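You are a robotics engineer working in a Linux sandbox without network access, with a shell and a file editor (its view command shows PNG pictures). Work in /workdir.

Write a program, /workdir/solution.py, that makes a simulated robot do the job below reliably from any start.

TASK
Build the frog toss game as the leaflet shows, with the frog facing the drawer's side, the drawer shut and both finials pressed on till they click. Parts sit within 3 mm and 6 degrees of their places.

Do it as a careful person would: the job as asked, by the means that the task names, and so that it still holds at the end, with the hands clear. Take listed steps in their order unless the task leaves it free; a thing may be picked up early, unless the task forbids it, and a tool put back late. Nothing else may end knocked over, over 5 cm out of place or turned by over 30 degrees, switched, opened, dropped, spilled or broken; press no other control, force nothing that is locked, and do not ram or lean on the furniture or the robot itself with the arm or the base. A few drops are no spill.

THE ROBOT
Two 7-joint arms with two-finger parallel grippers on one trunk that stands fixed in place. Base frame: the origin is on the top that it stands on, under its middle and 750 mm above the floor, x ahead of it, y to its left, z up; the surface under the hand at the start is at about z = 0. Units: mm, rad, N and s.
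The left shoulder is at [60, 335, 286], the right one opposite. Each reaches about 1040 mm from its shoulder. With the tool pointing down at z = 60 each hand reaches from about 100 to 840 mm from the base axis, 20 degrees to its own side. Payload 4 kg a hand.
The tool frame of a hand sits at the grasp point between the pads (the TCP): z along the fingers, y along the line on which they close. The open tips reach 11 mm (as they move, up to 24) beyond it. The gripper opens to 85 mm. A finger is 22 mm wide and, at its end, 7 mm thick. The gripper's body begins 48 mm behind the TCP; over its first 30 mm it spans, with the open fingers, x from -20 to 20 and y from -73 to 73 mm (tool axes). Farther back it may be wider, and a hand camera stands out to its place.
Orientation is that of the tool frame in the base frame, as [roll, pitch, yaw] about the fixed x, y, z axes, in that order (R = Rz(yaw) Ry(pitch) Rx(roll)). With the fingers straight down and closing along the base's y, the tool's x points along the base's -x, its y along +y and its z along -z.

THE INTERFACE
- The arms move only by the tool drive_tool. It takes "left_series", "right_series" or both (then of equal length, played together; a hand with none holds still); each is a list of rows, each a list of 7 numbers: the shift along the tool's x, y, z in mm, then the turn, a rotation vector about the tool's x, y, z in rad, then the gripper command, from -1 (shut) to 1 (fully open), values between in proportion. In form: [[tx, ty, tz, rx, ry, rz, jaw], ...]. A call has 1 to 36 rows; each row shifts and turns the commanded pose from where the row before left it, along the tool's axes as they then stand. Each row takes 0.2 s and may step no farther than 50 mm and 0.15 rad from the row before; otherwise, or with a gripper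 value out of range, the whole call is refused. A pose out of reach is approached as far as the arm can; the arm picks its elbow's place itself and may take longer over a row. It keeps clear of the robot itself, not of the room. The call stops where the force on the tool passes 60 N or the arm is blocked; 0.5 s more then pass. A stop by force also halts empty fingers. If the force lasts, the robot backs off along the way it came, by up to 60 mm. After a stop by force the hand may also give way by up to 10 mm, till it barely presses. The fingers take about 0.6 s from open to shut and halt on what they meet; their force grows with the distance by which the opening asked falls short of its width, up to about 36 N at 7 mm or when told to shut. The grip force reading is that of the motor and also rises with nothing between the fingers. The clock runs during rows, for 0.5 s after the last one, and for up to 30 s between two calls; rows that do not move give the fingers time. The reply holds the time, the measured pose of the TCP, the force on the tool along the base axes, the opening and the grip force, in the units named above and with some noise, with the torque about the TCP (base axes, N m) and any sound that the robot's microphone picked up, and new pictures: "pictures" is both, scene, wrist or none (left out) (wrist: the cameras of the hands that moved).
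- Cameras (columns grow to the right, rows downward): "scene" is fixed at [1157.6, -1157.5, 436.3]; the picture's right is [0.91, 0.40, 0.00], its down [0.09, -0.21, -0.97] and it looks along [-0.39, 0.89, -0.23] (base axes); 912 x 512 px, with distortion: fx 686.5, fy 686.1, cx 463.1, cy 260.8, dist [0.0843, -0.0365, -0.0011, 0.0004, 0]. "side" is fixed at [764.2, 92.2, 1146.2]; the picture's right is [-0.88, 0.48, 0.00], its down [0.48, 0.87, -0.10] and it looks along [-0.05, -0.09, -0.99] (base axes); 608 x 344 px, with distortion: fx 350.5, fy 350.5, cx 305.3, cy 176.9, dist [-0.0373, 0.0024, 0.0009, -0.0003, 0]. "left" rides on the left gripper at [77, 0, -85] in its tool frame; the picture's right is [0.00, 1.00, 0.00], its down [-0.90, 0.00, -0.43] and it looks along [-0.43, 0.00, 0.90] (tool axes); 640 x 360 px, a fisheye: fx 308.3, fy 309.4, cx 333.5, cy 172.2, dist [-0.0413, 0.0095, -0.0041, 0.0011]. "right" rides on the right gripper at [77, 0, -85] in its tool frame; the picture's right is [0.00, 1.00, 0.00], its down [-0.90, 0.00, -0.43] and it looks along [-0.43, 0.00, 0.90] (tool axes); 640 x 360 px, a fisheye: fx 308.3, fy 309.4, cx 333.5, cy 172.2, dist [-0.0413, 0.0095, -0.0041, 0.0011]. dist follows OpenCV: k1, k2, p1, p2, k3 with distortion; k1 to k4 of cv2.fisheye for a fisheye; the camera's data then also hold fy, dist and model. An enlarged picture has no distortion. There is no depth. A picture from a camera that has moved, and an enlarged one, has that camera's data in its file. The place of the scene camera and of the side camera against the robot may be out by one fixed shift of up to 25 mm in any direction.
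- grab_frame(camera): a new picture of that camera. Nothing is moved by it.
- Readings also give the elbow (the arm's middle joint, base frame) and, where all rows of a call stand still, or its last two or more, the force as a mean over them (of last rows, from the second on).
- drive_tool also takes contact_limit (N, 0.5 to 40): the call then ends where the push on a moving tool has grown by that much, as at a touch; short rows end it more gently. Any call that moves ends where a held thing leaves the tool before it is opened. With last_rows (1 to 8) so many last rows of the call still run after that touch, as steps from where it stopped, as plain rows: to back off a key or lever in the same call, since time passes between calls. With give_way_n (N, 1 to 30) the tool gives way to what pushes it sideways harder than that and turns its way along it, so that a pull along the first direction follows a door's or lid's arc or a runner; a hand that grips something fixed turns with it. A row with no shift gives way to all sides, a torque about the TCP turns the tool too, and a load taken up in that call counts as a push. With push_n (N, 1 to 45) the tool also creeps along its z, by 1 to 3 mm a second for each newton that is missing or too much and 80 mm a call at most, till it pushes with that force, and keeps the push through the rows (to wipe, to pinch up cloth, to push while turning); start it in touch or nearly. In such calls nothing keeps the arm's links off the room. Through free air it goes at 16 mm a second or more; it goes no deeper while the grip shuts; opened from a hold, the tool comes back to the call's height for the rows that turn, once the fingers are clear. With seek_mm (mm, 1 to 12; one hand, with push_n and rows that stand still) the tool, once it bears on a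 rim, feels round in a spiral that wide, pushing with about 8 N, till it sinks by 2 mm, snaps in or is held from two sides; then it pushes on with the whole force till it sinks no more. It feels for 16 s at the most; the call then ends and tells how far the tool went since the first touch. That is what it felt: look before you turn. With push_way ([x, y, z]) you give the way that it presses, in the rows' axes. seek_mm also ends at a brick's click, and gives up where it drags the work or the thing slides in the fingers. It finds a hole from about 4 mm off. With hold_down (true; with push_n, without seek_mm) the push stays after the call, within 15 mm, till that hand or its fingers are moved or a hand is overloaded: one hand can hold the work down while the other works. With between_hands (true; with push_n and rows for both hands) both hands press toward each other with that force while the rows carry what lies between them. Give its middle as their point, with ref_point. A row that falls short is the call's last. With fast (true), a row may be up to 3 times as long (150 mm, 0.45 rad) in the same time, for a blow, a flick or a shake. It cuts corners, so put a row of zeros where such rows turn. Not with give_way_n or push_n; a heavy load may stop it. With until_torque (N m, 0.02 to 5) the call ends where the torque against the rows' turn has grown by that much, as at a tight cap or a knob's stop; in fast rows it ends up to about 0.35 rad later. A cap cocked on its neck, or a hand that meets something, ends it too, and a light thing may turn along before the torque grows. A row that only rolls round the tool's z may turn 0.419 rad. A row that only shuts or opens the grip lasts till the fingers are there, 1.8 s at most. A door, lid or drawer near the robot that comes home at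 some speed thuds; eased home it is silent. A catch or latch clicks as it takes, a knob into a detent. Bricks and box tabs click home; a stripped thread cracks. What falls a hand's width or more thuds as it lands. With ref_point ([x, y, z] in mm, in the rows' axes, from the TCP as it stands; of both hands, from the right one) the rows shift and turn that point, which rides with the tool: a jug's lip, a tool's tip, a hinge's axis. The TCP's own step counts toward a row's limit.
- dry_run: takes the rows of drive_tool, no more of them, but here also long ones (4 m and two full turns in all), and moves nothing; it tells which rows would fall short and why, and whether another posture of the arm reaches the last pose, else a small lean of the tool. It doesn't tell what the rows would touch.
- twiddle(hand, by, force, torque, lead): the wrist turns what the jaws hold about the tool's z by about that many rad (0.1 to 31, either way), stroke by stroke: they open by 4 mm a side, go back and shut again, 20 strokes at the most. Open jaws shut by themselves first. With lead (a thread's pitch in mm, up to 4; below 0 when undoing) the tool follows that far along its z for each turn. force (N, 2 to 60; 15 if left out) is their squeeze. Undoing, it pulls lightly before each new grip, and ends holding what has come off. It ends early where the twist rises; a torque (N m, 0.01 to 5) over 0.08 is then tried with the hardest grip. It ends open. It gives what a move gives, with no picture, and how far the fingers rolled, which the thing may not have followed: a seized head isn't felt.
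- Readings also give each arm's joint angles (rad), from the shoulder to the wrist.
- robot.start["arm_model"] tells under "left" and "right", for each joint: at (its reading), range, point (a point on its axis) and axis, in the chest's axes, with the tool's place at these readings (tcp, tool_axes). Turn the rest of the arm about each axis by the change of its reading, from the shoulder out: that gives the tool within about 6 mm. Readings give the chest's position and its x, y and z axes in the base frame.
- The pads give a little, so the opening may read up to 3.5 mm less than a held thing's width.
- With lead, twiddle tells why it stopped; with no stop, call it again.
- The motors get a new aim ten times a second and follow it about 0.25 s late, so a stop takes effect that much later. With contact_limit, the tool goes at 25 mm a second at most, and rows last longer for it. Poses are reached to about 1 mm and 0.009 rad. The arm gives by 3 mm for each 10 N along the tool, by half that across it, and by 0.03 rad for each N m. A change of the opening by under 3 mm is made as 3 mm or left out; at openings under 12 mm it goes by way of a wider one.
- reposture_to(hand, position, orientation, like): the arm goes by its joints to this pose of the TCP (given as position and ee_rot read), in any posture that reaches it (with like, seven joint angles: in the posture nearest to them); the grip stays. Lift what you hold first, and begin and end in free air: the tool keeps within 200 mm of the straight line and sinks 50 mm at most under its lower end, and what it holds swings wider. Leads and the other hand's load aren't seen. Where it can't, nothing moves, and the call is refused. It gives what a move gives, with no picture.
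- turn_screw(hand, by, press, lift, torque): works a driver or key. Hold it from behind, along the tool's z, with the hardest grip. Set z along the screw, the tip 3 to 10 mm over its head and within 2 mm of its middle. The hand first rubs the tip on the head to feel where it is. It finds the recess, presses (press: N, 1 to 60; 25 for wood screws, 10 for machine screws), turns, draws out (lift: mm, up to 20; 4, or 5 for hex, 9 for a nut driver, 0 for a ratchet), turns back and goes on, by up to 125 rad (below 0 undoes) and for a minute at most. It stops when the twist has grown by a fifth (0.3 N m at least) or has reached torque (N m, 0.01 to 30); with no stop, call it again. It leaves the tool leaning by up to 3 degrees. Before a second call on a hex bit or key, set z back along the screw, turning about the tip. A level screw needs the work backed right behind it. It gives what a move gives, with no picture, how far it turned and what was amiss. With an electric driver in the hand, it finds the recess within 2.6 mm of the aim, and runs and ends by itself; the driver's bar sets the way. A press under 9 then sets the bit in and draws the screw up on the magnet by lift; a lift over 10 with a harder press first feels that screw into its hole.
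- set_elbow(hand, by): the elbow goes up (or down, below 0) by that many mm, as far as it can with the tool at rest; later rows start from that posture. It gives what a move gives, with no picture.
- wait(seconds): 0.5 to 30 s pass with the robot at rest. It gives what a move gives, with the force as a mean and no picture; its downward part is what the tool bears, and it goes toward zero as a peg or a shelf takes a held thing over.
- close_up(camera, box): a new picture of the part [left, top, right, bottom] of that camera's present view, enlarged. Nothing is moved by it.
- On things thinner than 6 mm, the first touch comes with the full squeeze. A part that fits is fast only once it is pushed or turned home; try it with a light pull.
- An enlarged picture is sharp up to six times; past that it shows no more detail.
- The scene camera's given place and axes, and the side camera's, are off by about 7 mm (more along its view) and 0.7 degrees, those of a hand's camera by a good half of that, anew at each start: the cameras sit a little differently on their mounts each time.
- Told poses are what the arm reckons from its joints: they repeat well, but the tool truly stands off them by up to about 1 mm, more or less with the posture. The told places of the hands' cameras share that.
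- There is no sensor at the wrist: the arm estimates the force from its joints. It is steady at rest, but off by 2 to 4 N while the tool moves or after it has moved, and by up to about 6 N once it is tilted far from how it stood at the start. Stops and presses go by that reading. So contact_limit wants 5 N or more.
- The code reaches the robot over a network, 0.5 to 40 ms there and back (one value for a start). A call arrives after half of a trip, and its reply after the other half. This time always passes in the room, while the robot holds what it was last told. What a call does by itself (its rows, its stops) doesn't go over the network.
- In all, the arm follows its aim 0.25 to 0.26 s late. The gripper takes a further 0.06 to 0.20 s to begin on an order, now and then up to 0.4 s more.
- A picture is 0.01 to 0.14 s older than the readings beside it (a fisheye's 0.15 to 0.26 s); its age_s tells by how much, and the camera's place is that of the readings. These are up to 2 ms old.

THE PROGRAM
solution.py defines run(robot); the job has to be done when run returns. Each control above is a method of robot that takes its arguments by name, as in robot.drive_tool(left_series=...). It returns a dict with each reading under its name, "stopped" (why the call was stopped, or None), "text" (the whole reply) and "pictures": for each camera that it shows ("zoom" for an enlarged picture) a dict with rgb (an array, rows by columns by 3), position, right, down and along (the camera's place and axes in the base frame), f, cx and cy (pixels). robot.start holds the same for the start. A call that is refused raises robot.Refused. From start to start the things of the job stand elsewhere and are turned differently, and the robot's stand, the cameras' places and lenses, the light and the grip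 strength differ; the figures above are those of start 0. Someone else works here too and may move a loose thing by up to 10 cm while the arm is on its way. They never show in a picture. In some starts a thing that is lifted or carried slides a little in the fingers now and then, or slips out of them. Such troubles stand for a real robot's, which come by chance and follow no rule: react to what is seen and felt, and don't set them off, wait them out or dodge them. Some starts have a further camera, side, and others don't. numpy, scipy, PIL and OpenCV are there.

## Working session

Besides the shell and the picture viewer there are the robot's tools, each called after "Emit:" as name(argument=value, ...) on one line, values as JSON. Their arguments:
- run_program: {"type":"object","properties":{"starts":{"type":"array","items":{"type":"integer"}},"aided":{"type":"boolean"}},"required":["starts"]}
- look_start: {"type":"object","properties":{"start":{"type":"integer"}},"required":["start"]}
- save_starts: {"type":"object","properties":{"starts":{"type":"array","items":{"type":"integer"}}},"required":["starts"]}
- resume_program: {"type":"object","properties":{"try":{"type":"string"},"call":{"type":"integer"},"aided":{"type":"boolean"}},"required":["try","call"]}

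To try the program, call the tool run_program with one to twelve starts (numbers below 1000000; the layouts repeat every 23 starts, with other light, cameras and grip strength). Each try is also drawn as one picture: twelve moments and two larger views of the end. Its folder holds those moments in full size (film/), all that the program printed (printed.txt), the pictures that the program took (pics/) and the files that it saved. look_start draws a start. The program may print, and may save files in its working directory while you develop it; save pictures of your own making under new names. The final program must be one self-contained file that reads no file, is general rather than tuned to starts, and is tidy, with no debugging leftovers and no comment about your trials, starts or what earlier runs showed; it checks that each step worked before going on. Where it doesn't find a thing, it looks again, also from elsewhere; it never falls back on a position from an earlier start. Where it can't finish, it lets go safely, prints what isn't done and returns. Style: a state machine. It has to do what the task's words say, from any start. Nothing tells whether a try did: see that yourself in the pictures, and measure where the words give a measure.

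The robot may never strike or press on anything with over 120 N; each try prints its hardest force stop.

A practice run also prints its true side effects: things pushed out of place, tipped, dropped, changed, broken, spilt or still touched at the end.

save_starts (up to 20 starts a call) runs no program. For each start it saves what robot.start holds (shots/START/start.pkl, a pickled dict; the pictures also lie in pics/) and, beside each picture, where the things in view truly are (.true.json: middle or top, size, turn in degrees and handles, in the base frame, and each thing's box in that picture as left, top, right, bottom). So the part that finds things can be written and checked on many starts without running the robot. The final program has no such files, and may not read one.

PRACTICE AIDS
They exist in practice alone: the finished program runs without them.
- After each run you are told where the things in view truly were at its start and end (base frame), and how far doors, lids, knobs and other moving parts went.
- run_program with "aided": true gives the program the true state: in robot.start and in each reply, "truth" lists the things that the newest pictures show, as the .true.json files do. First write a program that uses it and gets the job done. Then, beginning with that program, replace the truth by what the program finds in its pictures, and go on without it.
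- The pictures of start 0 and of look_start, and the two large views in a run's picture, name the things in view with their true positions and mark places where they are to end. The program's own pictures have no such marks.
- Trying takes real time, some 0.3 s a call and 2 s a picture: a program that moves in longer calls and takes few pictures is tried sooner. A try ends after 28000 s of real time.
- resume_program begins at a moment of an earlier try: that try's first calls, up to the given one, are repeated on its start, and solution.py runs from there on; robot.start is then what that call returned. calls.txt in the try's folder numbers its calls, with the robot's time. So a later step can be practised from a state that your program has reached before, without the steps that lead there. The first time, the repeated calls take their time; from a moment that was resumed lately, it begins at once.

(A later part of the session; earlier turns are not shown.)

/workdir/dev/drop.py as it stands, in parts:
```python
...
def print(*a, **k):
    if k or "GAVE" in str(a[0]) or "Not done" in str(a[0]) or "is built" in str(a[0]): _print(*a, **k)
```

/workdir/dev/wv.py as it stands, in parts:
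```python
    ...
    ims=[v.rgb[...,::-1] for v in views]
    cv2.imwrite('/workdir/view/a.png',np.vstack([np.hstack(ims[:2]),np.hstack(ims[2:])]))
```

Emit:
run_program(starts=[296,297,298,299,300,301,302,303,304,305,306,307])

```text
start 296: the program ran to its end; ended at 1095 s after 720 calls; force stops 0; side effects: none; picture: runs/033_start296/film.png
truly, at the start (base frame, mm): frog game cabinet middle [485.0, 51.0, 48.0], turned 167.0 degrees; short post middle [461.0, 231.0, 38.0], turned -157.0 degrees; short post middle [573.0, 172.0, 11.0], turned -151.0 degrees; tall post middle [638.0, 258.0, 77.0], turned 91.0 degrees; tall post middle [703.0, 259.0, 77.0], turned 91.0 degrees; back board middle [612.0, 453.0, 61.0], turned -179.0 degrees; front rail middle [612.0, 411.0, 23.0], turned -179.0 degrees; side fence middle [647.0, 369.0, 58.0], turned -179.0 degrees; side fence middle [648.0, 327.0, 58.0], turned -179.0 degrees; brass bridge middle [715.0, -343.0, 27.0], turned -10.0 degrees; brass bridge middle [638.0, -302.0, 31.0], turned -156.0 degrees; brass frog middle [662.0, -103.0, 27.0], turned 176.0 degrees; paddle wheel middle [614.0, -231.0, 30.0], turned 88.0 degrees; token drawer middle [485.0, -309.0, 30.0], turned 87.0 degrees; finial middle [610.0, -366.0, 20.0], turned 88.0 degrees; finial middle [470.0, -166.0, 20.0], turned -178.0 degrees
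truly, at the end (base frame, mm): frog game cabinet middle [471.0, 20.0, 48.0], turned 0.0 degrees; short post middle [354.0, -61.0, 83.0], turned 0.0 degrees; short post middle [586.0, -61.0, 83.0], turned 90.0 degrees; tall post middle [587.0, 101.0, 120.0], turned 180.0 degrees; tall post middle [355.0, 102.0, 120.0], turned -90.0 degrees; back board middle [472.0, 101.0, 121.0], turned 0.0 degrees; front rail middle [470.0, -61.0, 83.0], turned 180.0 degrees; side fence middle [354.0, 20.0, 118.0], turned 90.0 degrees; side fence middle [587.0, 20.0, 118.0], turned 90.0 degrees; brass bridge middle [535.0, -16.0, 82.0], turned -1.0 degrees; brass bridge middle [407.0, -15.0, 82.0], turned 179.0 degrees; brass frog middle [471.0, 53.0, 88.0], turned -1.0 degrees; paddle wheel middle [471.0, -20.0, 88.0], turned 0.0 degrees; token drawer middle [471.0, -15.0, 32.0], turned 0.0 degrees; finial middle [587.0, 101.0, 190.0], turned 30.0 degrees; finial middle [355.0, 102.0, 190.0], turned 140.0 degrees
short post: the short post didn't go in
short post: the left hand has no clear way
The game is built.

start 297: the program ran to its end; ended at 897 s after 628 calls; force stops 0; side effects: none; picture: runs/033_start297/film.png
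truly, at the start (base frame, mm): frog game cabinet middle [474.0, 4.0, 48.0], turned -179.0 degrees; short post middle [408.0, 348.0, 38.0], turned -94.0 degrees; short post middle [611.0, 434.0, 30.0], turned 76.0 degrees; tall post middle [563.0, 209.0, 77.0], turned 86.0 degrees; tall post middle [628.0, 204.0, 77.0], turned 86.0 degrees; back board middle [552.0, 405.0, 61.0], turned 176.0 degrees; front rail middle [549.0, 363.0, 23.0], turned 176.0 degrees; side fence middle [581.0, 319.0, 58.0], turned 176.0 degrees; side fence middle [578.0, 277.0, 58.0], turned 176.0 degrees; brass bridge middle [630.0, -369.0, 27.0], turned -176.0 degrees; brass bridge middle [599.0, -254.0, 24.0], turned 9.0 degrees; brass frog middle [526.0, -183.0, 38.0], turned 28.0 degrees; paddle wheel middle [509.0, -287.0, 30.0], turned 101.0 degrees; token drawer middle [407.0, -337.0, 30.0], turned 101.0 degrees; finial middle [651.0, -448.0, 12.0], turned -177.0 degrees; finial middle [603.0, -227.0, 20.0], turned 41.0 degrees
truly, at the end (base frame, mm): frog game cabinet middle [439.0, 11.0, 48.0], turned 70.0 degrees; short post middle [555.0, 93.0, 83.0], turned 160.0 degrees; short post middle [476.0, -126.0, 83.0], turned 69.0 degrees; tall post middle [402.0, 148.0, 120.0], turned -110.0 degrees; tall post middle [323.0, -70.0, 120.0], turned -19.0 degrees; back board middle [362.0, 39.0, 121.0], turned 70.0 degrees; front rail middle [515.0, -17.0, 83.0], turned 70.0 degrees; side fence middle [478.0, 120.0, 118.0], turned 160.0 degrees; side fence middle [399.0, -98.0, 118.0], turned 160.0 degrees; brass bridge middle [451.0, -61.0, 82.0], turned -109.0 degrees; brass bridge middle [495.0, 59.0, 82.0], turned -109.0 degrees; brass frog middle [408.0, 22.0, 88.0],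 turned 70.0 degrees; paddle wheel middle [476.0, -3.0, 88.0], turned -110.0 degrees; token drawer middle [473.0, 0.0, 32.0], turned 70.0 degrees; finial middle [402.0, 148.0, 190.0], turned -5.0 degrees; finial middle [323.0, -70.0, 190.0], turned 66.0 degrees
The game is built.

start 298: the program ran to its end; ended at 925 s after 652 calls; force stops 0; side effects: none; picture: runs/033_start298/film.png
truly, at the start (base frame, mm): frog game cabinet middle [597.0, -45.0, 48.0], turned 83.0 degrees; short post middle [419.0, 143.0, 38.0], turned 81.0 degrees; short post middle [553.0, 384.0, 30.0], turned -92.0 degrees; tall post middle [579.0, 160.0, 77.0], turned 87.0 degrees; tall post middle [644.0, 157.0, 77.0], turned 87.0 degrees; back board middle [563.0, 356.0, 61.0], turned 177.0 degrees; front rail middle [561.0, 314.0, 23.0], turned 177.0 degrees; side fence middle [594.0, 271.0, 58.0], turned 177.0 degrees; side fence middle [592.0, 229.0, 58.0], turned 177.0 degrees; brass bridge middle [659.0, -415.0, 27.0], turned 166.0 degrees; brass bridge middle [647.0, -347.0, 27.0], turned 137.0 degrees; brass frog middle [572.0, -276.0, 40.0], turned 101.0 degrees; paddle wheel middle [514.0, -338.0, 30.0], turned 101.0 degrees; token drawer middle [412.0, -389.0, 30.0], turned 101.0 degrees; finial middle [553.0, -209.0, 11.0], turned -162.0 degrees; finial middle [593.0, -360.0, 20.0], turned 20.0 degrees
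truly, at the end (base frame, mm): frog game cabinet middle [429.0, -39.0, 48.0], turned 80.0 degrees; short post middle [489.0, -167.0, 83.0], turned 81.0 degrees; short post middle [529.0, 62.0, 83.0], turned 170.0 degrees; tall post middle [369.0, 89.0, 120.0], turned -100.0 degrees; tall post middle [330.0, -139.0, 120.0], turned -11.0 degrees; back board middle [350.0, -25.0, 121.0], turned 80.0 degrees; front rail middle [509.0, -53.0, 83.0], turned 80.0 degrees; side fence middle [449.0, 75.0, 118.0], turned 170.0 degrees; side fence middle [410.0, -153.0, 118.0], turned 170.0 degrees; brass bridge middle [476.0, 18.0, 82.0], turned -100.0 degrees; brass bridge middle [454.0, -108.0, 82.0], turned -100.0 degrees; brass frog middle [397.0, -33.0, 88.0], turned 80.0 degrees; paddle wheel middle [468.0, -45.0, 88.0], turned -100.0 degrees; token drawer middle [464.0, -44.0, 32.0], turned 80.0 degrees; finial middle [369.0, 89.0, 190.0], turned -123.0 degrees; finial middle [330.0, -139.0, 190.0], turned 121.0 degrees
drawer: the cabinet didn't get to its place: stopped in row 10 (left hand): the held thing left the tool; the commanded pose is now the measured one
drawer: the cabinet slipped out of the fingers
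The game is built.

start 299: the program ran to its end; ended at 966 s after 690 calls; force stops 0; side effects: none; picture: runs/033_start299/film.png
truly, at the start (base frame, mm): frog game cabinet middle [558.0, 54.0, 48.0], turned 105.0 degrees; short post middle [510.0, 260.0, 40.0], turned 90.0 degrees; short post middle [515.0, 301.0, 38.0], turned 5.0 degrees; tall post middle [635.0, 260.0, 77.0], turned 90.0 degrees; tall post middle [700.0, 260.0, 77.0], turned 90.0 degrees; back board middle [610.0, 455.0, 61.0], turned 180.0 degrees; front rail middle [610.0, 413.0, 23.0], turned 180.0 degrees; side fence middle [645.0, 371.0, 58.0], turned 180.0 degrees; side fence middle [645.0, 329.0, 58.0], turned 180.0 degrees; brass bridge middle [728.0, -381.0, 27.0], turned -81.0 degrees; brass bridge middle [686.0, -226.0, 31.0], turned 155.0 degrees; brass frog middle [683.0, -173.0, 40.0], turned 88.0 degrees; paddle wheel middle [613.0, -221.0, 30.0], turned 88.0 degrees; token drawer middle [502.0, -247.0, 30.0], turned 88.0 degrees; finial middle [597.0, -396.0, 12.0], turned -4.0 degrees; finial middle [611.0, -301.0, 20.0], turned 88.0 degrees
truly, at the end (base frame, mm): frog game cabinet middle [490.0, 70.0, 48.0], turned -10.0 degrees; short post middle [361.0, 11.0, 83.0], turned -10.0 degrees; short post middle [590.0, -30.0, 83.0], turned 80.0 degrees; tall post middle [618.0, 130.0, 120.0], turned 170.0 degrees; tall post middle [389.0, 171.0, 120.0], turned -100.0 degrees; back board middle [503.0, 150.0, 121.0], turned -10.0 degrees; front rail middle [475.0, -9.0, 83.0], turned 170.0 degrees; side fence middle [376.0, 91.0, 118.0], turned 80.0 degrees; side fence middle [604.0, 50.0, 118.0], turned 80.0 degrees; brass bridge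 middle [421.0, 46.0, 82.0], turned -10.0 degrees; brass bridge middle [546.0, 24.0, 82.0], turned 170.0 degrees; brass frog middle [496.0, 103.0, 88.0], turned -11.0 degrees; paddle wheel middle [483.0, 31.0, 88.0], turned -10.0 degrees; token drawer middle [484.0, 35.0, 32.0], turned -10.0 degrees; finial middle [618.0, 130.0, 190.0], turned 148.0 degrees; finial middle [389.0, 171.0, 190.0], turned -155.0 degrees
drawer: the fingers missed the drawer
bridge: the right arm was stopped on its way: stopped in row 7 (right hand): the held thing left the tool; the commanded pose is now the measured one
bridge: the bridge slipped out of the fingers
short post: the short post isn't where it was
The game is built.

start 300: the program ran to its end; ended at 968 s after 676 calls; force stops 0; side effects: none; picture: runs/033_start300/film.png
truly, at the start (base frame, mm): frog game cabinet middle [457.0, -11.0, 48.0], turned 148.0 degrees; short post middle [427.0, 305.0, 38.0], turned 135.0 degrees; short post middle [560.0, 119.0, 11.0], turned 52.0 degrees; tall post middle [584.0, 208.0, 77.0], turned 85.0 degrees; tall post middle [649.0, 202.0, 77.0], turned 85.0 degrees; back board middle [577.0, 404.0, 61.0], turned 175.0 degrees; front rail middle [573.0, 363.0, 23.0], turned 175.0 degrees; side fence middle [604.0, 318.0, 58.0], turned 175.0 degrees; side fence middle [601.0, 276.0, 58.0], turned 175.0 degrees; brass bridge middle [587.0, -375.0, 31.0], turned -30.0 degrees; brass bridge middle [688.0, -274.0, 23.0], turned 98.0 degrees; brass frog middle [633.0, -225.0, 40.0], turned 90.0 degrees; paddle wheel middle [564.0, -275.0, 30.0], turned 90.0 degrees; token drawer middle [454.0, -305.0, 30.0], turned 90.0 degrees; finial middle [677.0,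 -446.0, 12.0], turned -18.0 degrees; finial middle [665.0, -335.0, 20.0], turned 41.0 degrees
truly, at the end (base frame, mm): frog game cabinet middle [441.0, -10.0, 48.0], turned -10.0 degrees; short post middle [313.0, -70.0, 83.0], turned -10.0 degrees; short post middle [541.0, -110.0, 83.0], turned 80.0 degrees; tall post middle [341.0, 90.0, 120.0], turned -100.0 degrees; tall post middle [570.0, 50.0, 120.0], turned 170.0 degrees; back board middle [455.0, 70.0, 121.0], turned -10.0 degrees; front rail middle [427.0, -90.0, 83.0], turned 170.0 degrees; side fence middle [555.0, -30.0, 118.0], turned 80.0 degrees; side fence middle [327.0, 10.0, 118.0], turned 80.0 degrees; brass bridge middle [372.0, -34.0, 82.0], turned -10.0 degrees; brass bridge middle [498.0, -56.0, 82.0], turned 170.0 degrees; brass frog middle [447.0, 22.0, 88.0], turned -9.0 degrees; paddle wheel middle [435.0, -49.0, 88.0], turned -10.0 degrees; token drawer middle [435.0, -45.0, 32.0], turned -10.0 degrees; finial middle [570.0, 50.0, 190.0], turned 57.0 degrees; finial middle [341.0, 90.0, 190.0], turned -35.0 degrees
The game is built.

start 301: the program ran to its end; ended at 938 s after 672 calls; force stops 0; side effects: none; picture: runs/033_start301/film.png
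truly, at the start (base frame, mm): frog game cabinet middle [461.0, 22.0, 48.0], turned 10.0 degrees; short post middle [441.0, 352.0, 38.0], turned 83.0 degrees; short post middle [480.0, 284.0, 38.0], turned -78.0 degrees; tall post middle [575.0, 225.0, 77.0], turned 90.0 degrees; tall post middle [640.0, 224.0, 77.0], turned 90.0 degrees; back board middle [552.0, 420.0, 61.0], turned 180.0 degrees; front rail middle [552.0, 378.0, 23.0], turned 180.0 degrees; side fence middle [586.0, 336.0, 58.0], turned 180.0 degrees; side fence middle [586.0, 294.0, 58.0], turned 180.0 degrees; brass bridge middle [644.0, -415.0, 27.0], turned 133.0 degrees; brass bridge middle [635.0, -332.0, 31.0], turned -67.0 degrees; brass frog middle [631.0, -196.0, 37.0], turned 17.0 degrees; paddle wheel middle [529.0, -271.0, 30.0], turned 88.0 degrees; token drawer middle [418.0, -297.0, 30.0], turned 88.0 degrees; finial middle [586.0, -432.0, 20.0], turned -162.0 degrees; finial middle [634.0, -281.0, 20.0], turned 85.0 degrees
truly, at the end (base frame, mm): frog game cabinet middle [452.0, 11.0, 48.0], turned -19.0 degrees; short post middle [315.0, -27.0, 83.0], turned -19.0 degrees; short post middle [534.0, -103.0, 83.0], turned 71.0 degrees; tall post middle [588.0, 49.0, 120.0], turned 161.0 degrees; tall post middle [369.0, 127.0, 120.0], turned -109.0 degrees; back board middle [479.0, 88.0, 121.0], turned -19.0 degrees; front rail middle [424.0, -65.0, 83.0], turned 161.0 degrees; side fence middle [561.0, -27.0, 118.0], turned 70.0 degrees; side fence middle [342.0, 50.0, 118.0], turned 71.0 degrees; brass bridge middle [500.0, -44.0, 82.0], turned 160.0 degrees; brass bridge middle [380.0, -1.0, 82.0], turned -20.0 degrees; brass frog middle [462.0, 43.0, 88.0], turned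 -19.0 degrees; paddle wheel middle [438.0, -26.0, 88.0], turned -19.0 degrees; token drawer middle [441.0, -22.0, 32.0], turned -19.0 degrees; finial middle [588.0, 49.0, 190.0], turned -153.0 degrees; finial middle [369.0, 127.0, 190.0], turned -109.0 degrees
The game is built.

start 302: the program ran to its end; ended at 987 s after 655 calls; force stops 0; side effects: none; picture: runs/033_start302/film.png
truly, at the start (base frame, mm): frog game cabinet middle [597.0, 57.0, 48.0], turned -14.0 degrees; short post middle [470.0, 282.0, 38.0], turned -175.0 degrees; short post middle [581.0, 476.0, 30.0], turned -52.0 degrees; tall post middle [601.0, 247.0, 77.0], turned 87.0 degrees; tall post middle [666.0, 244.0, 77.0], turned 87.0 degrees; back board middle [586.0, 444.0, 61.0], turned 177.0 degrees; front rail middle [584.0, 402.0, 23.0], turned 177.0 degrees; side fence middle [617.0, 358.0, 58.0], turned 177.0 degrees; side fence middle [614.0, 316.0, 58.0], turned 177.0 degrees; brass bridge middle [693.0, -393.0, 27.0], turned 66.0 degrees; brass bridge middle [672.0, -254.0, 34.0], turned 90.0 degrees; brass frog middle [749.0, -180.0, 30.0], turned -27.0 degrees; paddle wheel middle [607.0, -219.0, 30.0], turned 90.0 degrees; token drawer middle [497.0, -248.0, 30.0], turned 90.0 degrees; finial middle [598.0, -397.0, 12.0], turned 107.0 degrees; finial middle [715.0, -244.0, 20.0], turned -104.0 degrees
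truly, at the end (base frame, mm): frog game cabinet middle [491.0, 70.0, 48.0], turned -10.0 degrees; short post middle [363.0, 11.0, 83.0], turned -10.0 degrees; short post middle [591.0, -30.0, 83.0], turned 80.0 degrees; tall post middle [620.0, 130.0, 120.0], turned 170.0 degrees; tall post middle [392.0, 171.0, 120.0], turned -100.0 degrees; back board middle [506.0, 151.0, 121.0], turned -10.0 degrees; front rail middle [477.0, -9.0, 83.0], turned 170.0 degrees; side fence middle [378.0, 91.0, 118.0], turned 80.0 degrees; side fence middle [605.0, 49.0, 118.0], turned 80.0 degrees; brass bridge middle [548.0, 24.0, 82.0], turned 170.0 degrees; brass bridge middle [422.0, 46.0, 82.0], turned -11.0 degrees; brass frog middle [497.0, 103.0, 88.0], turned -10.0 degrees; paddle wheel middle [484.0, 31.0, 88.0], turned -11.0 degrees; token drawer middle [485.0, 35.0, 32.0], turned -10.0 degrees; finial middle [392.0, 171.0, 190.0], turned -80.0 degrees; finial middle [620.0, 130.0, 190.0], turned -56.0 degrees
finial: the finial didn't go in
The game is built.

start 303: the program ran to its end; ended at 1522 s after 886 calls; force stops 0; side effects: none; picture: runs/033_start303/film.png
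truly, at the start (base frame, mm): frog game cabinet middle [553.0, 59.0, 48.0], turned 177.0 degrees; short post middle [356.0, 345.0, 38.0], turned -76.0 degrees; short post middle [479.0, 466.0, 30.0], turned 90.0 degrees; tall post middle [540.0, 238.0, 77.0], turned 88.0 degrees; tall post middle [605.0, 236.0, 77.0], turned 88.0 degrees; back board middle [521.0, 434.0, 61.0], turned 178.0 degrees; front rail middle [519.0, 392.0, 23.0], turned 178.0 degrees; side fence middle [553.0, 349.0, 58.0], turned 178.0 degrees; side fence middle [552.0, 307.0, 58.0], turned 178.0 degrees; brass bridge middle [665.0, -397.0, 27.0], turned -63.0 degrees; brass bridge middle [685.0, -280.0, 27.0], turned -117.0 degrees; brass frog middle [560.0, -139.0, 37.0], turned -59.0 degrees; paddle wheel middle [564.0, -225.0, 30.0], turned 90.0 degrees; token drawer middle [411.0, -204.0, 30.0], turned 86.0 degrees; finial middle [577.0, -397.0, 12.0], turned -157.0 degrees; finial middle [565.0, -305.0, 20.0], turned 90.0 degrees
truly, at the end (base frame, mm): frog game cabinet middle [420.0, 60.0, 48.0], turned 90.0 degrees; short post middle [500.0, 177.0, 83.0], turned -180.0 degrees; short post middle [502.0, -56.0, 83.0], turned 90.0 degrees; tall post middle [340.0, -57.0, 120.0], turned 0.0 degrees; tall post middle [338.0, 176.0, 120.0], turned -90.0 degrees; back board middle [339.0, 59.0, 121.0], turned 90.0 degrees; front rail middle [501.0, 60.0, 83.0], turned 90.0 degrees; side fence middle [420.0, 176.0, 118.0], turned -180.0 degrees; side fence middle [421.0, -56.0, 118.0], turned -180.0 degrees; brass bridge middle [455.0, 124.0, 82.0], turned 91.0 degrees; brass bridge middle [457.0, -3.0, 82.0], turned -89.0 degrees; brass frog middle [387.0, 59.0, 88.0], turned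 90.0 degrees; paddle wheel middle [460.0, 60.0, 88.0], turned -90.0 degrees; token drawer middle [455.0, 61.0, 32.0], turned 90.0 degrees; finial middle [338.0, 176.0, 190.0], turned -133.0 degrees; finial middle [340.0, -57.0, 190.0], turned 57.0 degrees
wheel: the right arm was stopped on its way: stopped in row 4 (right hand): the held thing left the tool; the commanded pose is now the measured one
wheel: the wheel slipped out of the fingers
wheel: no grasp was found
wheel: no grasp was found
wheel: no grasp was found
wheel: no grasp was found
wheel: no grasp was found
wheel: no grasp was found
wheel: no grasp was found
side fence: the left arm was stopped on its way: stopped in row 11 (left hand): the held thing left the tool; the commanded pose is now the measured one
side fence: the side fence slipped out of the fingers
side fence: the side fence isn't where it was
side fence: the other hand can't take the side fence
The game is built.

start 304: the program ran to its end; ended at 1440 s after 870 calls; force stops 0; side effects: none; picture: runs/033_start304/film.png
truly, at the start (base frame, mm): frog game cabinet middle [562.0, -90.0, 48.0], turned -13.0 degrees; short post middle [489.0, 78.0, 38.0], turned -103.0 degrees; short post middle [656.0, 67.0, 30.0], turned 176.0 degrees; tall post middle [633.0, 112.0, 77.0], turned 95.0 degrees; tall post middle [697.0, 117.0, 77.0], turned 95.0 degrees; back board middle [591.0, 304.0, 61.0], turned -175.0 degrees; front rail middle [595.0, 262.0, 23.0], turned -175.0 degrees; side fence middle [633.0, 223.0, 58.0], turned -175.0 degrees; side fence middle [637.0, 181.0, 58.0], turned -175.0 degrees; brass bridge middle [660.0, -463.0, 31.0], turned -11.0 degrees; brass bridge middle [666.0, -405.0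, 34.0], turned 88.0 degrees; brass frog middle [741.0, -357.0, 30.0], turned -113.0 degrees; paddle wheel middle [602.0, -368.0, 30.0], turned 88.0 degrees; token drawer middle [491.0, -394.0, 30.0], turned 88.0 degrees; finial middle [642.0, -546.0, 12.0], turned 179.0 degrees; finial middle [599.0, -448.0, 20.0], turned 88.0 degrees
truly, at the end (base frame, mm): frog game cabinet middle [420.0, -90.0, 48.0], turned 80.0 degrees; short post middle [521.0, 10.0, 83.0], turned 169.0 degrees; short post middle [479.0, -219.0, 83.0], turned 79.0 degrees; tall post middle [319.0, -189.0, 120.0], turned -10.0 degrees; tall post middle [361.0, 39.0, 120.0], turned -100.0 degrees; back board middle [340.0, -75.0, 121.0], turned 80.0 degrees; front rail middle [500.0, -105.0, 83.0], turned 80.0 degrees; side fence middle [399.0, -204.0, 118.0], turned 170.0 degrees; side fence middle [441.0, 25.0, 118.0], turned 170.0 degrees; brass bridge middle [444.0, -159.0, 82.0], turned 80.0 degrees; brass bridge middle [467.0, -33.0, 82.0], turned -100.0 degrees; brass frog middle [387.0, -84.0, 88.0], turned 79.0 degrees; paddle wheel middle [459.0, -97.0, 88.0], turned -100.0 degrees; token drawer middle [455.0, -96.0, 32.0], turned 80.0 degrees; finial middle [361.0, 39.0, 190.0], turned -121.0 degrees; finial middle [319.0, -189.0, 190.0], turned -161.0 degrees
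drawer: the drawer didn't come up: stopped in row 7 (right hand): the held thing left the tool; the commanded pose is now the measured one
drawer: the drawer slipped out of the fingers
tall post: the left arm was stopped on its way: stopped in row 18 (left hand): the held thing left the tool; the commanded pose is now the measured one
tall post: the tall post slipped out of the fingers
tall post: no grasp was found
tall post: no grasp was found
tall post: no grasp was found
tall post: no grasp was found
tall post: no grasp was found
tall post: no grasp was found
tall post: no grasp was found
The game is built.

start 305: the program ran to its end; ended at 1158 s after 815 calls; force stops 0; side effects: none; picture: runs/033_start305/film.png
truly, at the start (base frame, mm): frog game cabinet middle [554.0, 12.0, 48.0], turned 16.0 degrees; short post middle [475.0, 319.0, 38.0], turned 120.0 degrees; short post middle [549.0, 243.0, 38.0], turned 156.0 degrees; tall post middle [599.0, 209.0, 77.0], turned 91.0 degrees; tall post middle [664.0, 210.0, 77.0], turned 91.0 degrees; back board middle [572.0, 404.0, 61.0], turned -179.0 degrees; front rail middle [572.0, 362.0, 23.0], turned -179.0 degrees; side fence middle [608.0, 320.0, 58.0], turned -179.0 degrees; side fence middle [608.0, 278.0, 58.0], turned -179.0 degrees; brass bridge middle [696.0, -417.0, 22.0], turned -152.0 degrees; brass bridge middle [713.0, -306.0, 31.0], turned -58.0 degrees; brass frog middle [767.0, -219.0, 30.0], turned 33.0 degrees; paddle wheel middle [614.0, -276.0, 30.0], turned 90.0 degrees; token drawer middle [504.0, -305.0, 30.0], turned 90.0 degrees; finial middle [503.0, -484.0, 13.0], turned -162.0 degrees; finial middle [706.0, -358.0, 20.0], turned 11.0 degrees
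truly, at the end (base frame, mm): frog game cabinet middle [470.0, 20.0, 48.0], turned 0.0 degrees; short post middle [355.0, -62.0, 83.0], turned -1.0 degrees; short post middle [587.0, -61.0, 83.0], turned 91.0 degrees; tall post middle [355.0, 100.0, 120.0], turned -90.0 degrees; tall post middle [587.0, 101.0, 120.0], turned -180.0 degrees; back board middle [471.0, 101.0, 121.0], turned 0.0 degrees; front rail middle [471.0, -62.0, 83.0], turned -180.0 degrees; side fence middle [587.0, 20.0, 118.0], turned 90.0 degrees; side fence middle [355.0, 20.0, 118.0], turned 90.0 degrees; brass bridge middle [534.0, -16.0, 82.0], turned 179.0 degrees; brass bridge middle [407.0, -17.0, 82.0], turned 0.0 degrees; brass frog middle [470.0, 53.0, 88.0], turned 0.0 degrees; paddle wheel middle [470.0, -20.0, 88.0], turned 0.0 degrees; token drawer middle [471.0, -16.0, 32.0], turned 0.0 degrees; finial middle [587.0, 101.0, 190.0], turned -123.0 degrees; finial middle [355.0, 100.0, 190.0], turned -16.0 degrees
drawer: the cabinet didn't get to its place: stopped in row 7 (left hand): the held thing left the tool; the commanded pose is now the measured one
drawer: the cabinet slipped out of the fingers
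frog: the frog didn't come up: stopped in row 9 (right hand): the held thing left the tool; the commanded pose is now the measured one
frog: the frog slipped out of the fingers
back board: the back board didn't go in
finial: the right arm was stopped on its way: stopped in row 13 (right hand): the held thing left the tool; the commanded pose is now the measured one
finial: the finial slipped out of the fingers
finial: the fingers missed the finial
The game is built.

start 306: the program ran to its end; ended at 879 s after 618 calls; force stops 0; side effects: none; picture: runs/033_start306/film.png
truly, at the start (base frame, mm): frog game cabinet middle [539.0, 14.0, 48.0], turned -22.0 degrees; short post middle [446.0, 375.0, 38.0], turned -24.0 degrees; short post middle [672.0, 435.0, 30.0], turned 166.0 degrees; tall post middle [601.0, 214.0, 77.0], turned 87.0 degrees; tall post middle [666.0, 210.0, 77.0], turned 87.0 degrees; back board middle [586.0, 410.0, 61.0], turned 177.0 degrees; front rail middle [584.0, 368.0, 23.0], turned 177.0 degrees; side fence middle [617.0, 324.0, 58.0], turned 177.0 degrees; side fence middle [615.0, 282.0, 58.0], turned 177.0 degrees; brass bridge middle [674.0, -377.0, 31.0], turned 79.0 degrees; brass bridge middle [731.0, -325.0, 23.0], turned -105.0 degrees; brass frog middle [708.0, -188.0, 38.0], turned -27.0 degrees; paddle wheel middle [604.0, -245.0, 30.0], turned 89.0 degrees; token drawer middle [493.0, -273.0, 30.0], turned 89.0 degrees; finial middle [563.0, -428.0, 12.0], turned -2.0 degrees; finial middle [603.0, -325.0, 20.0], turned 89.0 degrees
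truly, at the end (base frame, mm): frog game cabinet middle [470.0, 31.0, 48.0], turned -10.0 degrees; short post middle [570.0, -69.0, 83.0], turned 80.0 degrees; short post middle [342.0, -29.0, 83.0], turned -10.0 degrees; tall post middle [370.0, 130.0, 120.0], turned -99.0 degrees; tall post middle [599.0, 91.0, 120.0], turned 170.0 degrees; back board middle [485.0, 111.0, 121.0], turned -10.0 degrees; front rail middle [456.0, -49.0, 83.0], turned 170.0 degrees; side fence middle [585.0, 10.0, 118.0], turned 80.0 degrees; side fence middle [356.0, 50.0, 118.0], turned 80.0 degrees; brass bridge middle [527.0, -16.0, 82.0], turned -10.0 degrees; brass bridge middle [401.0, 6.0, 82.0], turned -10.0 degrees; brass frog middle [475.0, 63.0, 88.0], turned -9.0 degrees; paddle wheel middle [464.0, -9.0, 88.0], turned -10.0 degrees; token drawer middle [463.0, -4.0, 32.0], turned -10.0 degrees; finial middle [599.0, 91.0, 190.0], turned 68.0 degrees; finial middle [370.0, 130.0, 190.0], turned -99.0 degrees
drawer: the cabinet isn't where it was
The game is built.

start 307: the program ran to its end; ended at 941 s after 644 calls; force stops 0; side effects: none; picture: runs/033_start307/film.png
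truly, at the start (base frame, mm): frog game cabinet middle [606.0, -8.0, 48.0], turned -26.0 degrees; short post middle [483.0, 198.0, 38.0], turned 154.0 degrees; short post middle [563.0, 232.0, 38.0], turned 120.0 degrees; tall post middle [656.0, 236.0, 77.0], turned 99.0 degrees; tall post middle [721.0, 246.0, 77.0], turned 99.0 degrees; back board middle [601.0, 425.0, 61.0], turned -171.0 degrees; front rail middle [608.0, 383.0, 23.0], turned -171.0 degrees; side fence middle [649.0, 347.0, 58.0], turned -171.0 degrees; side fence middle [655.0, 306.0, 58.0], turned -171.0 degrees; brass bridge middle [629.0, -413.0, 31.0], turned 80.0 degrees; brass bridge middle [635.0, -330.0, 31.0], turned -80.0 degrees; brass frog middle [729.0, -226.0, 28.0], turned 58.0 degrees; paddle wheel middle [587.0, -273.0, 30.0], turned 89.0 degrees; token drawer middle [477.0, -302.0, 30.0], turned 89.0 degrees; finial middle [738.0, -398.0, 12.0], turned -149.0 degrees; finial middle [736.0, -347.0, 13.0], turned 33.0 degrees
truly, at the end (base frame, mm): frog game cabinet middle [471.0, 40.0, 48.0], turned 10.0 degrees; short post middle [599.0, -20.0, 83.0], turned 100.0 degrees; short post middle [371.0, -60.0, 83.0], turned 10.0 degrees; tall post middle [571.0, 141.0, 120.0], turned -170.0 degrees; tall post middle [342.0, 100.0, 120.0], turned -80.0 degrees; back board middle [457.0, 121.0, 121.0], turned 10.0 degrees; front rail middle [485.0, -40.0, 83.0], turned -170.0 degrees; side fence middle [586.0, 60.0, 118.0], turned 100.0 degrees; side fence middle [357.0, 19.0, 118.0], turned 100.0 degrees; brass bridge middle [414.0, -6.0, 82.0], turned -170.0 degrees; brass bridge middle [540.0, 16.0, 82.0], turned 10.0 degrees; brass frog middle [465.0, 73.0, 88.0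], turned 10.0 degrees; paddle wheel middle [478.0, 1.0, 88.0], turned -170.0 degrees; token drawer middle [478.0, 5.0, 32.0], turned 10.0 degrees; finial middle [571.0, 141.0, 190.0], turned -91.0 degrees; finial middle [342.0, 100.0, 190.0], turned -156.0 degrees
The game is built.
```

View /workdir/runs/033_start303/film.png

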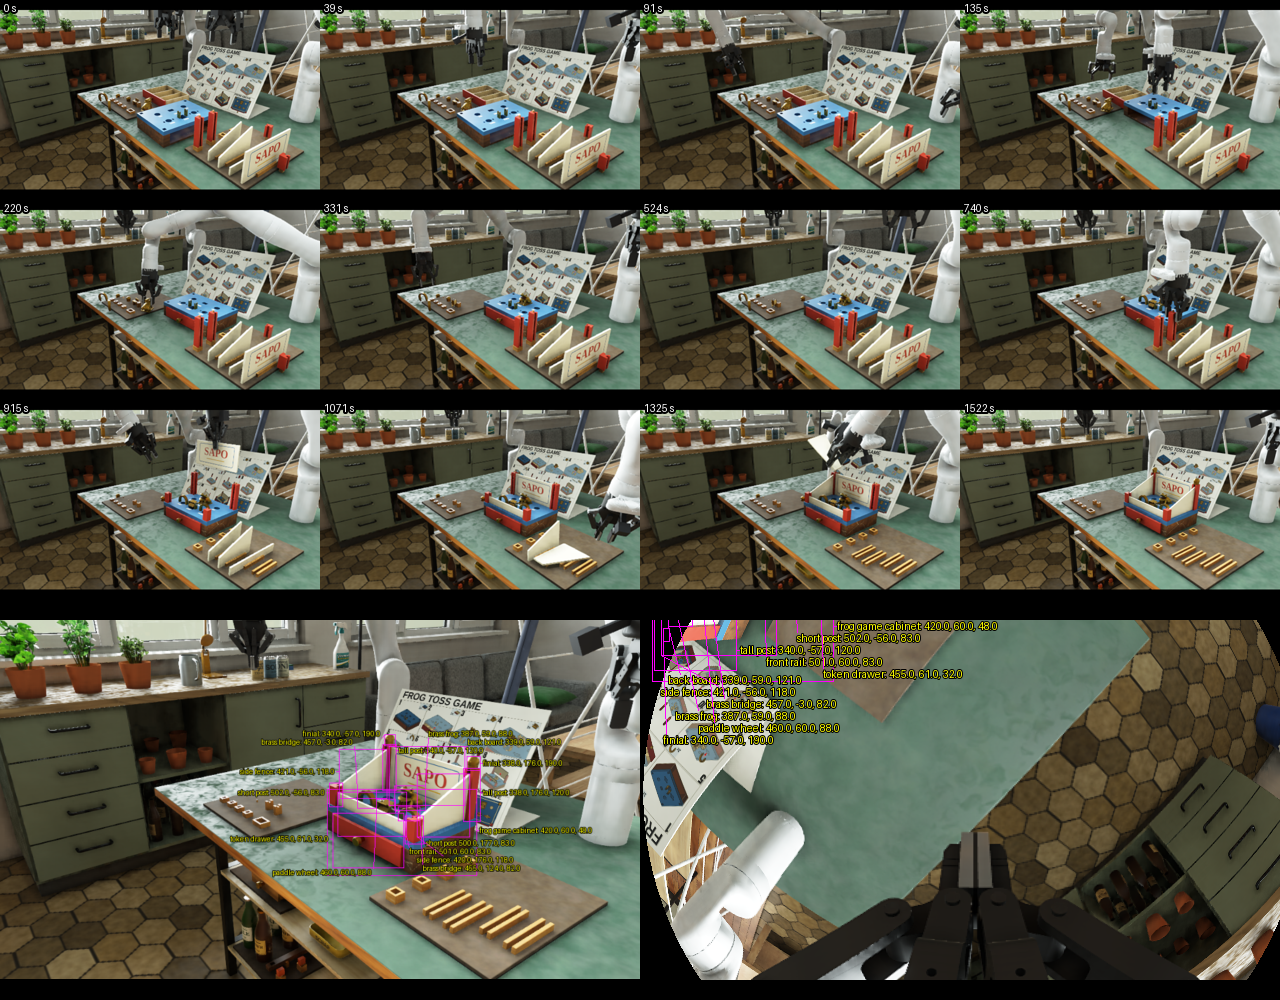

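View /workdir/runs/033_start304/film.png

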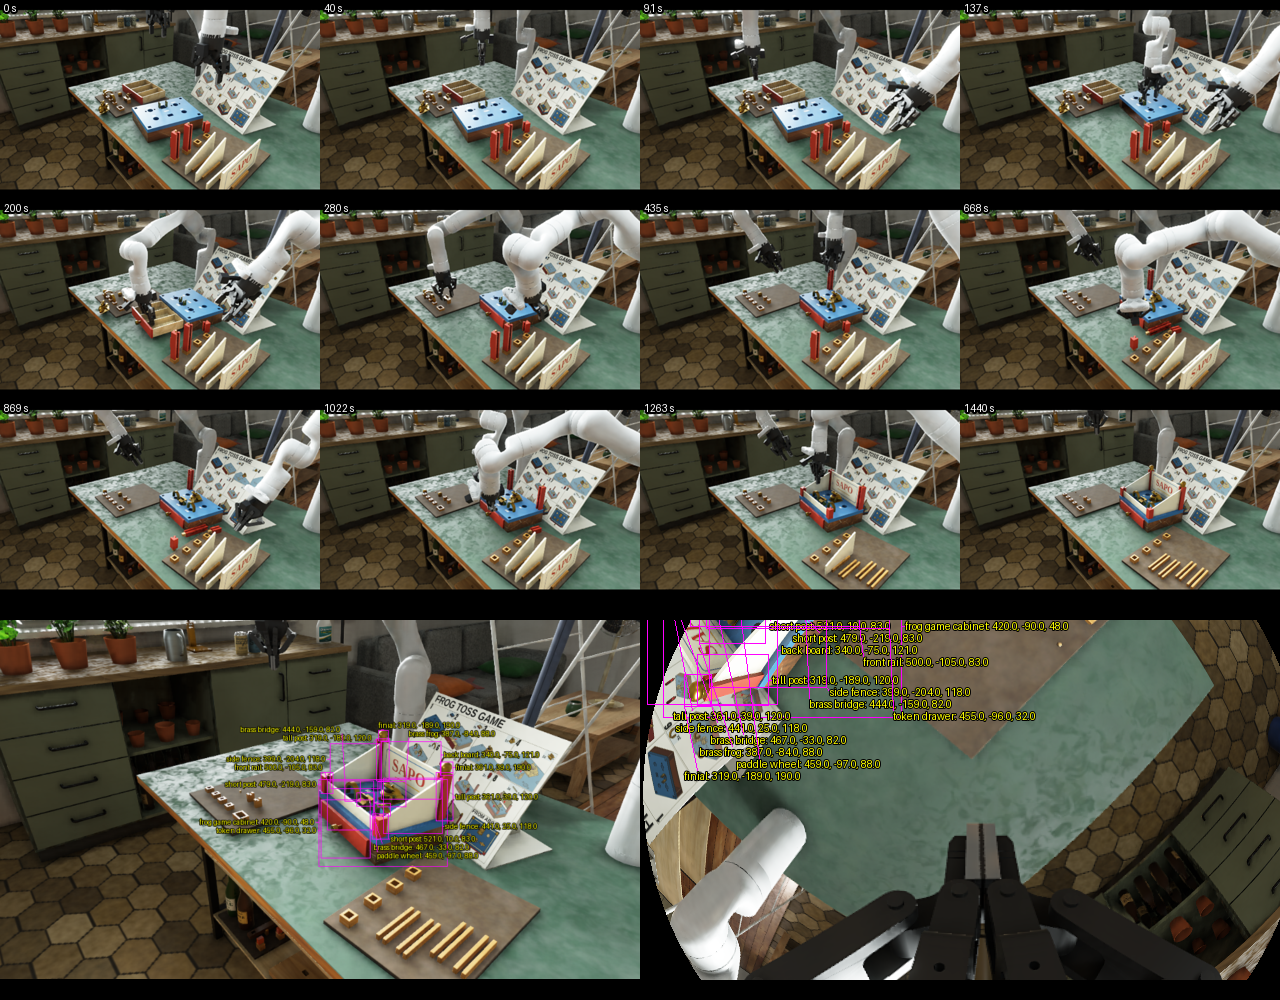

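```bash
cd /workdir
ls runs/033_start303 runs/033_start303/film; ls runs/033_start303/pics | wc -l; ls runs/033_start303/pics | sed -n '1,6p'; awk '{print $1,$2,$4}' runs/033_start303/calls.txt | awk '{if ($2-p>12) print; p=$2}' | tr '\n' ';'
```

```text
runs/033_start303:
calls.txt
film
film.png
pics
printed.txt
solution.py

runs/033_start303/film:
00_0s.png
01_39s.png
02_91s.png
03_135s.png
04_220s.png
05_331s.png
06_524s.png
07_740s.png
08_915s.png
09_1071s.png
10_1325s.png
11_1522s.png
660
000_left.json
000_left.png
000_right.json
000_right.png
000_scene.json
000_scene.png
226 330.5 dry_run;736 1251.8 dry_run;744 1293.5 dry_run;
```

```bash
cd /workdir; python3 - <<'E'
import re
for run,a,b in (('033_start303',195,400),('033_start304',325,560)):
    out=[];prev=None;n=0
    for l in open(f'runs/{run}/calls.txt'):
        p=l.split()
        if not p[0].isdigit(): continue
        k=int(p[0])
        if a<=k<=b:
            c={'drive_tool':'d','dry_run':'.','close_up':'Z','grab_frame':'G','set_elbow':'e'}.get(p[3],p[3])
            out.append((f' [{k}:{float(p[1]):.0f}]' if k%15==0 else '')+c)
    print(run,''.join(out))
E
ls runs/033_start303/pics | sed -n '200,206p'; head -c 600 runs/033_start303/pics/$(ls runs/033_start303/pics | grep json | sed -n 100p)
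```

```text
033_start303  [195:275]Z.dZ.dZ.dG.dG.d [210:288]G.dG.dG.dZ.dZ.d [225:301]Z.deZddddd.dddd [240:363]d.dZ.dZ.dZ.d.dd [255:388]dddd.d.dddddd.d [270:450].dddddd.d.ddddd [285:509]d.d.dddddd.d.dd [300:574]dddd.d.dedZdddd [315:614]d.d..dZZdZZdZZd [330:640]ddZZdddZZ.dZddd [345:658]dd.d.d.dZZdZZdd [360:680]ZZdddZZ.dZddddd [375:701].d.d.dZZdZZddZZ [390:725]dddZZ.d.dZd
033_start304 dG.dG [330:468].dG.dG.dZ.dZ.dZ [345:482].dZ.dZ.dZ.ddddd [360:534]d.dZ.dZ.dZ.dddd [375:584]dd.dZ.dedZ..dZ. [390:624]dddddd.dZ.dZ.dZ [405:668].dddddd.dZ.dZ.d [420:687]Z.dddddd.dZ.dZ. [435:731].dZ.dddddd.dZ.d [450:779]Z..dZ.dddddd.dZ [465:826].dZ..dZ.dG.dG.d [480:839]G.dG.dG.dZ...dZ [495:848].dZ.d.dZddddd.d [510:896]dddd.dZ.dZ.dZ.d [525:922]Zddddd.ddddd.dZ [540:942].dZ.dZ.dedeZddd [555:968]dd.d.d
305_right.png
311_left.json
311_left.png
311_right.json
311_right.png
312_left.json
312_left.png
{"position": [455.3, -501.8, 468.8], "right": [-0.9406, -0.3395, -0.0022], "down": [-0.3072, 0.8486, 0.4307], "along": [-0.1444, 0.4058, -0.9025], "f": 308.3, "cx": 333.5, "cy": 172.2, "fy": 309.4, "dist": [-0.0413, 0.0095, -0.0041, 0.0011], "model": "fisheye", "age_s": 0.18}
```

```bash
cd /workdir; sed -n '224,275p' runs/033_start303/calls.txt | awk '{printf "%s:%s:%s ", $1,$2,substr($4,1,5)}'; echo; ls runs/033_start303/pics | grep png | sed -n '60,110p' | tr '\n' ' '
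```

```text
224:300.6:drive 225:300.6:close 226:330.5:dry_r 227:335.9:drive 228:337.9:set_e 229:337.9:close 230:338.8:drive 231:341.8:drive 232:342.9:drive 233:344.8:drive 234:347.6:drive 235:347.7:dry_r 236:354.4:drive 237:358.6:drive 238:359.5:drive 239:361.2:drive 240:362.7:drive 241:362.8:dry_r 242:364.3:drive 243:364.3:close 244:364.4:dry_r 245:367.3:drive 246:367.4:close 247:367.4:dry_r 248:369.8:drive 249:369.8:close 250:375.6:dry_r 251:379.8:drive 252:379.9:dry_r 253:383.2:drive 254:385.3:drive 255:387.9:drive 256:390.7:drive 257:394.1:drive 258:397.6:drive 259:407.0:dry_r 260:413.8:drive 261:413.8:dry_r 262:420.6:drive 263:422.8:drive 264:425.3:drive 265:428.1:drive 266:431.5:drive 267:435.0:drive 268:443.6:dry_r 269:450.4:drive 270:450.4:dry_r 271:457.2:drive 272:459.3:drive 273:461.9:drive 274:464.7:drive 275:468.1:drive 
197_zoom.png 201_zoom.png 202_zoom.png 207_zoom.png 208_zoom.png 211_zoom.png 227_zoom.png 230_zoom.png 233_zoom.png 236_right.png 239_right.png 242_right.png 246_right.png 249_right.png 252_zoom.png 255_zoom.png 258_zoom.png 263_zoom.png 278_zoom.png 281_zoom.png 284_zoom.png 290_left.png 290_right.png 291_left.png 291_right.png 292_left.png 292_right.png 293_left.png 293_right.png 294_left.png 294_right.png 301_left.png 301_right.png 302_left.png 302_right.png 303_left.png 303_right.png 304_left.png 304_right.png 305_left.png 305_right.png 311_left.png 311_right.png 312_left.png 312_right.png 313_left.png 313_right.png 314_left.png 314_right.png 316_left.png 316_right.png 
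```

```bash
cd /workdir; python3 - <<'E'
import cv2, numpy as np, glob
def sheet(run, names, out):
    ims=[]
    for n in names:
        im=cv2.imread(f'runs/{run}/pics/{n}.png'); im=cv2.resize(im,(400,int(400*im.shape[0]/im.shape[1])))
        im=cv2.copyMakeBorder(im,0,max(0,400-im.shape[0]),0,0,cv2.BORDER_CONSTANT)[:400]
        cv2.putText(im,n,(4,18),0,0.6,(255,0,255),2); ims.append(im)
    cv2.imwrite(out,np.vstack([np.hstack(ims[k:k+3]) for k in range(0,len(ims),3)]))
z=[f.split('/')[-1][:-4] for f in sorted(glob.glob('runs/033_start303/pics/*_zoom.png'))]
print([n for n in z if 225<int(n.split('_')[0])<400])
nxt=[n for n in z if int(n.split('_')[0])>290]
sheet('033_start303',['252_zoom','255_zoom','258_zoom','263_zoom','278_zoom',nxt[0]],'view/a.png')
E
```

```text
['227_zoom', '230_zoom', '233_zoom', '252_zoom', '255_zoom', '258_zoom', '263_zoom', '278_zoom', '281_zoom', '284_zoom', '354_zoom', '366_zoom', '367_zoom', '369_zoom', '370_zoom', '372_zoom', '373_zoom', '377_zoom', '378_zoom', '382_zoom', '383_zoom', '386_zoom', '399_zoom']
```

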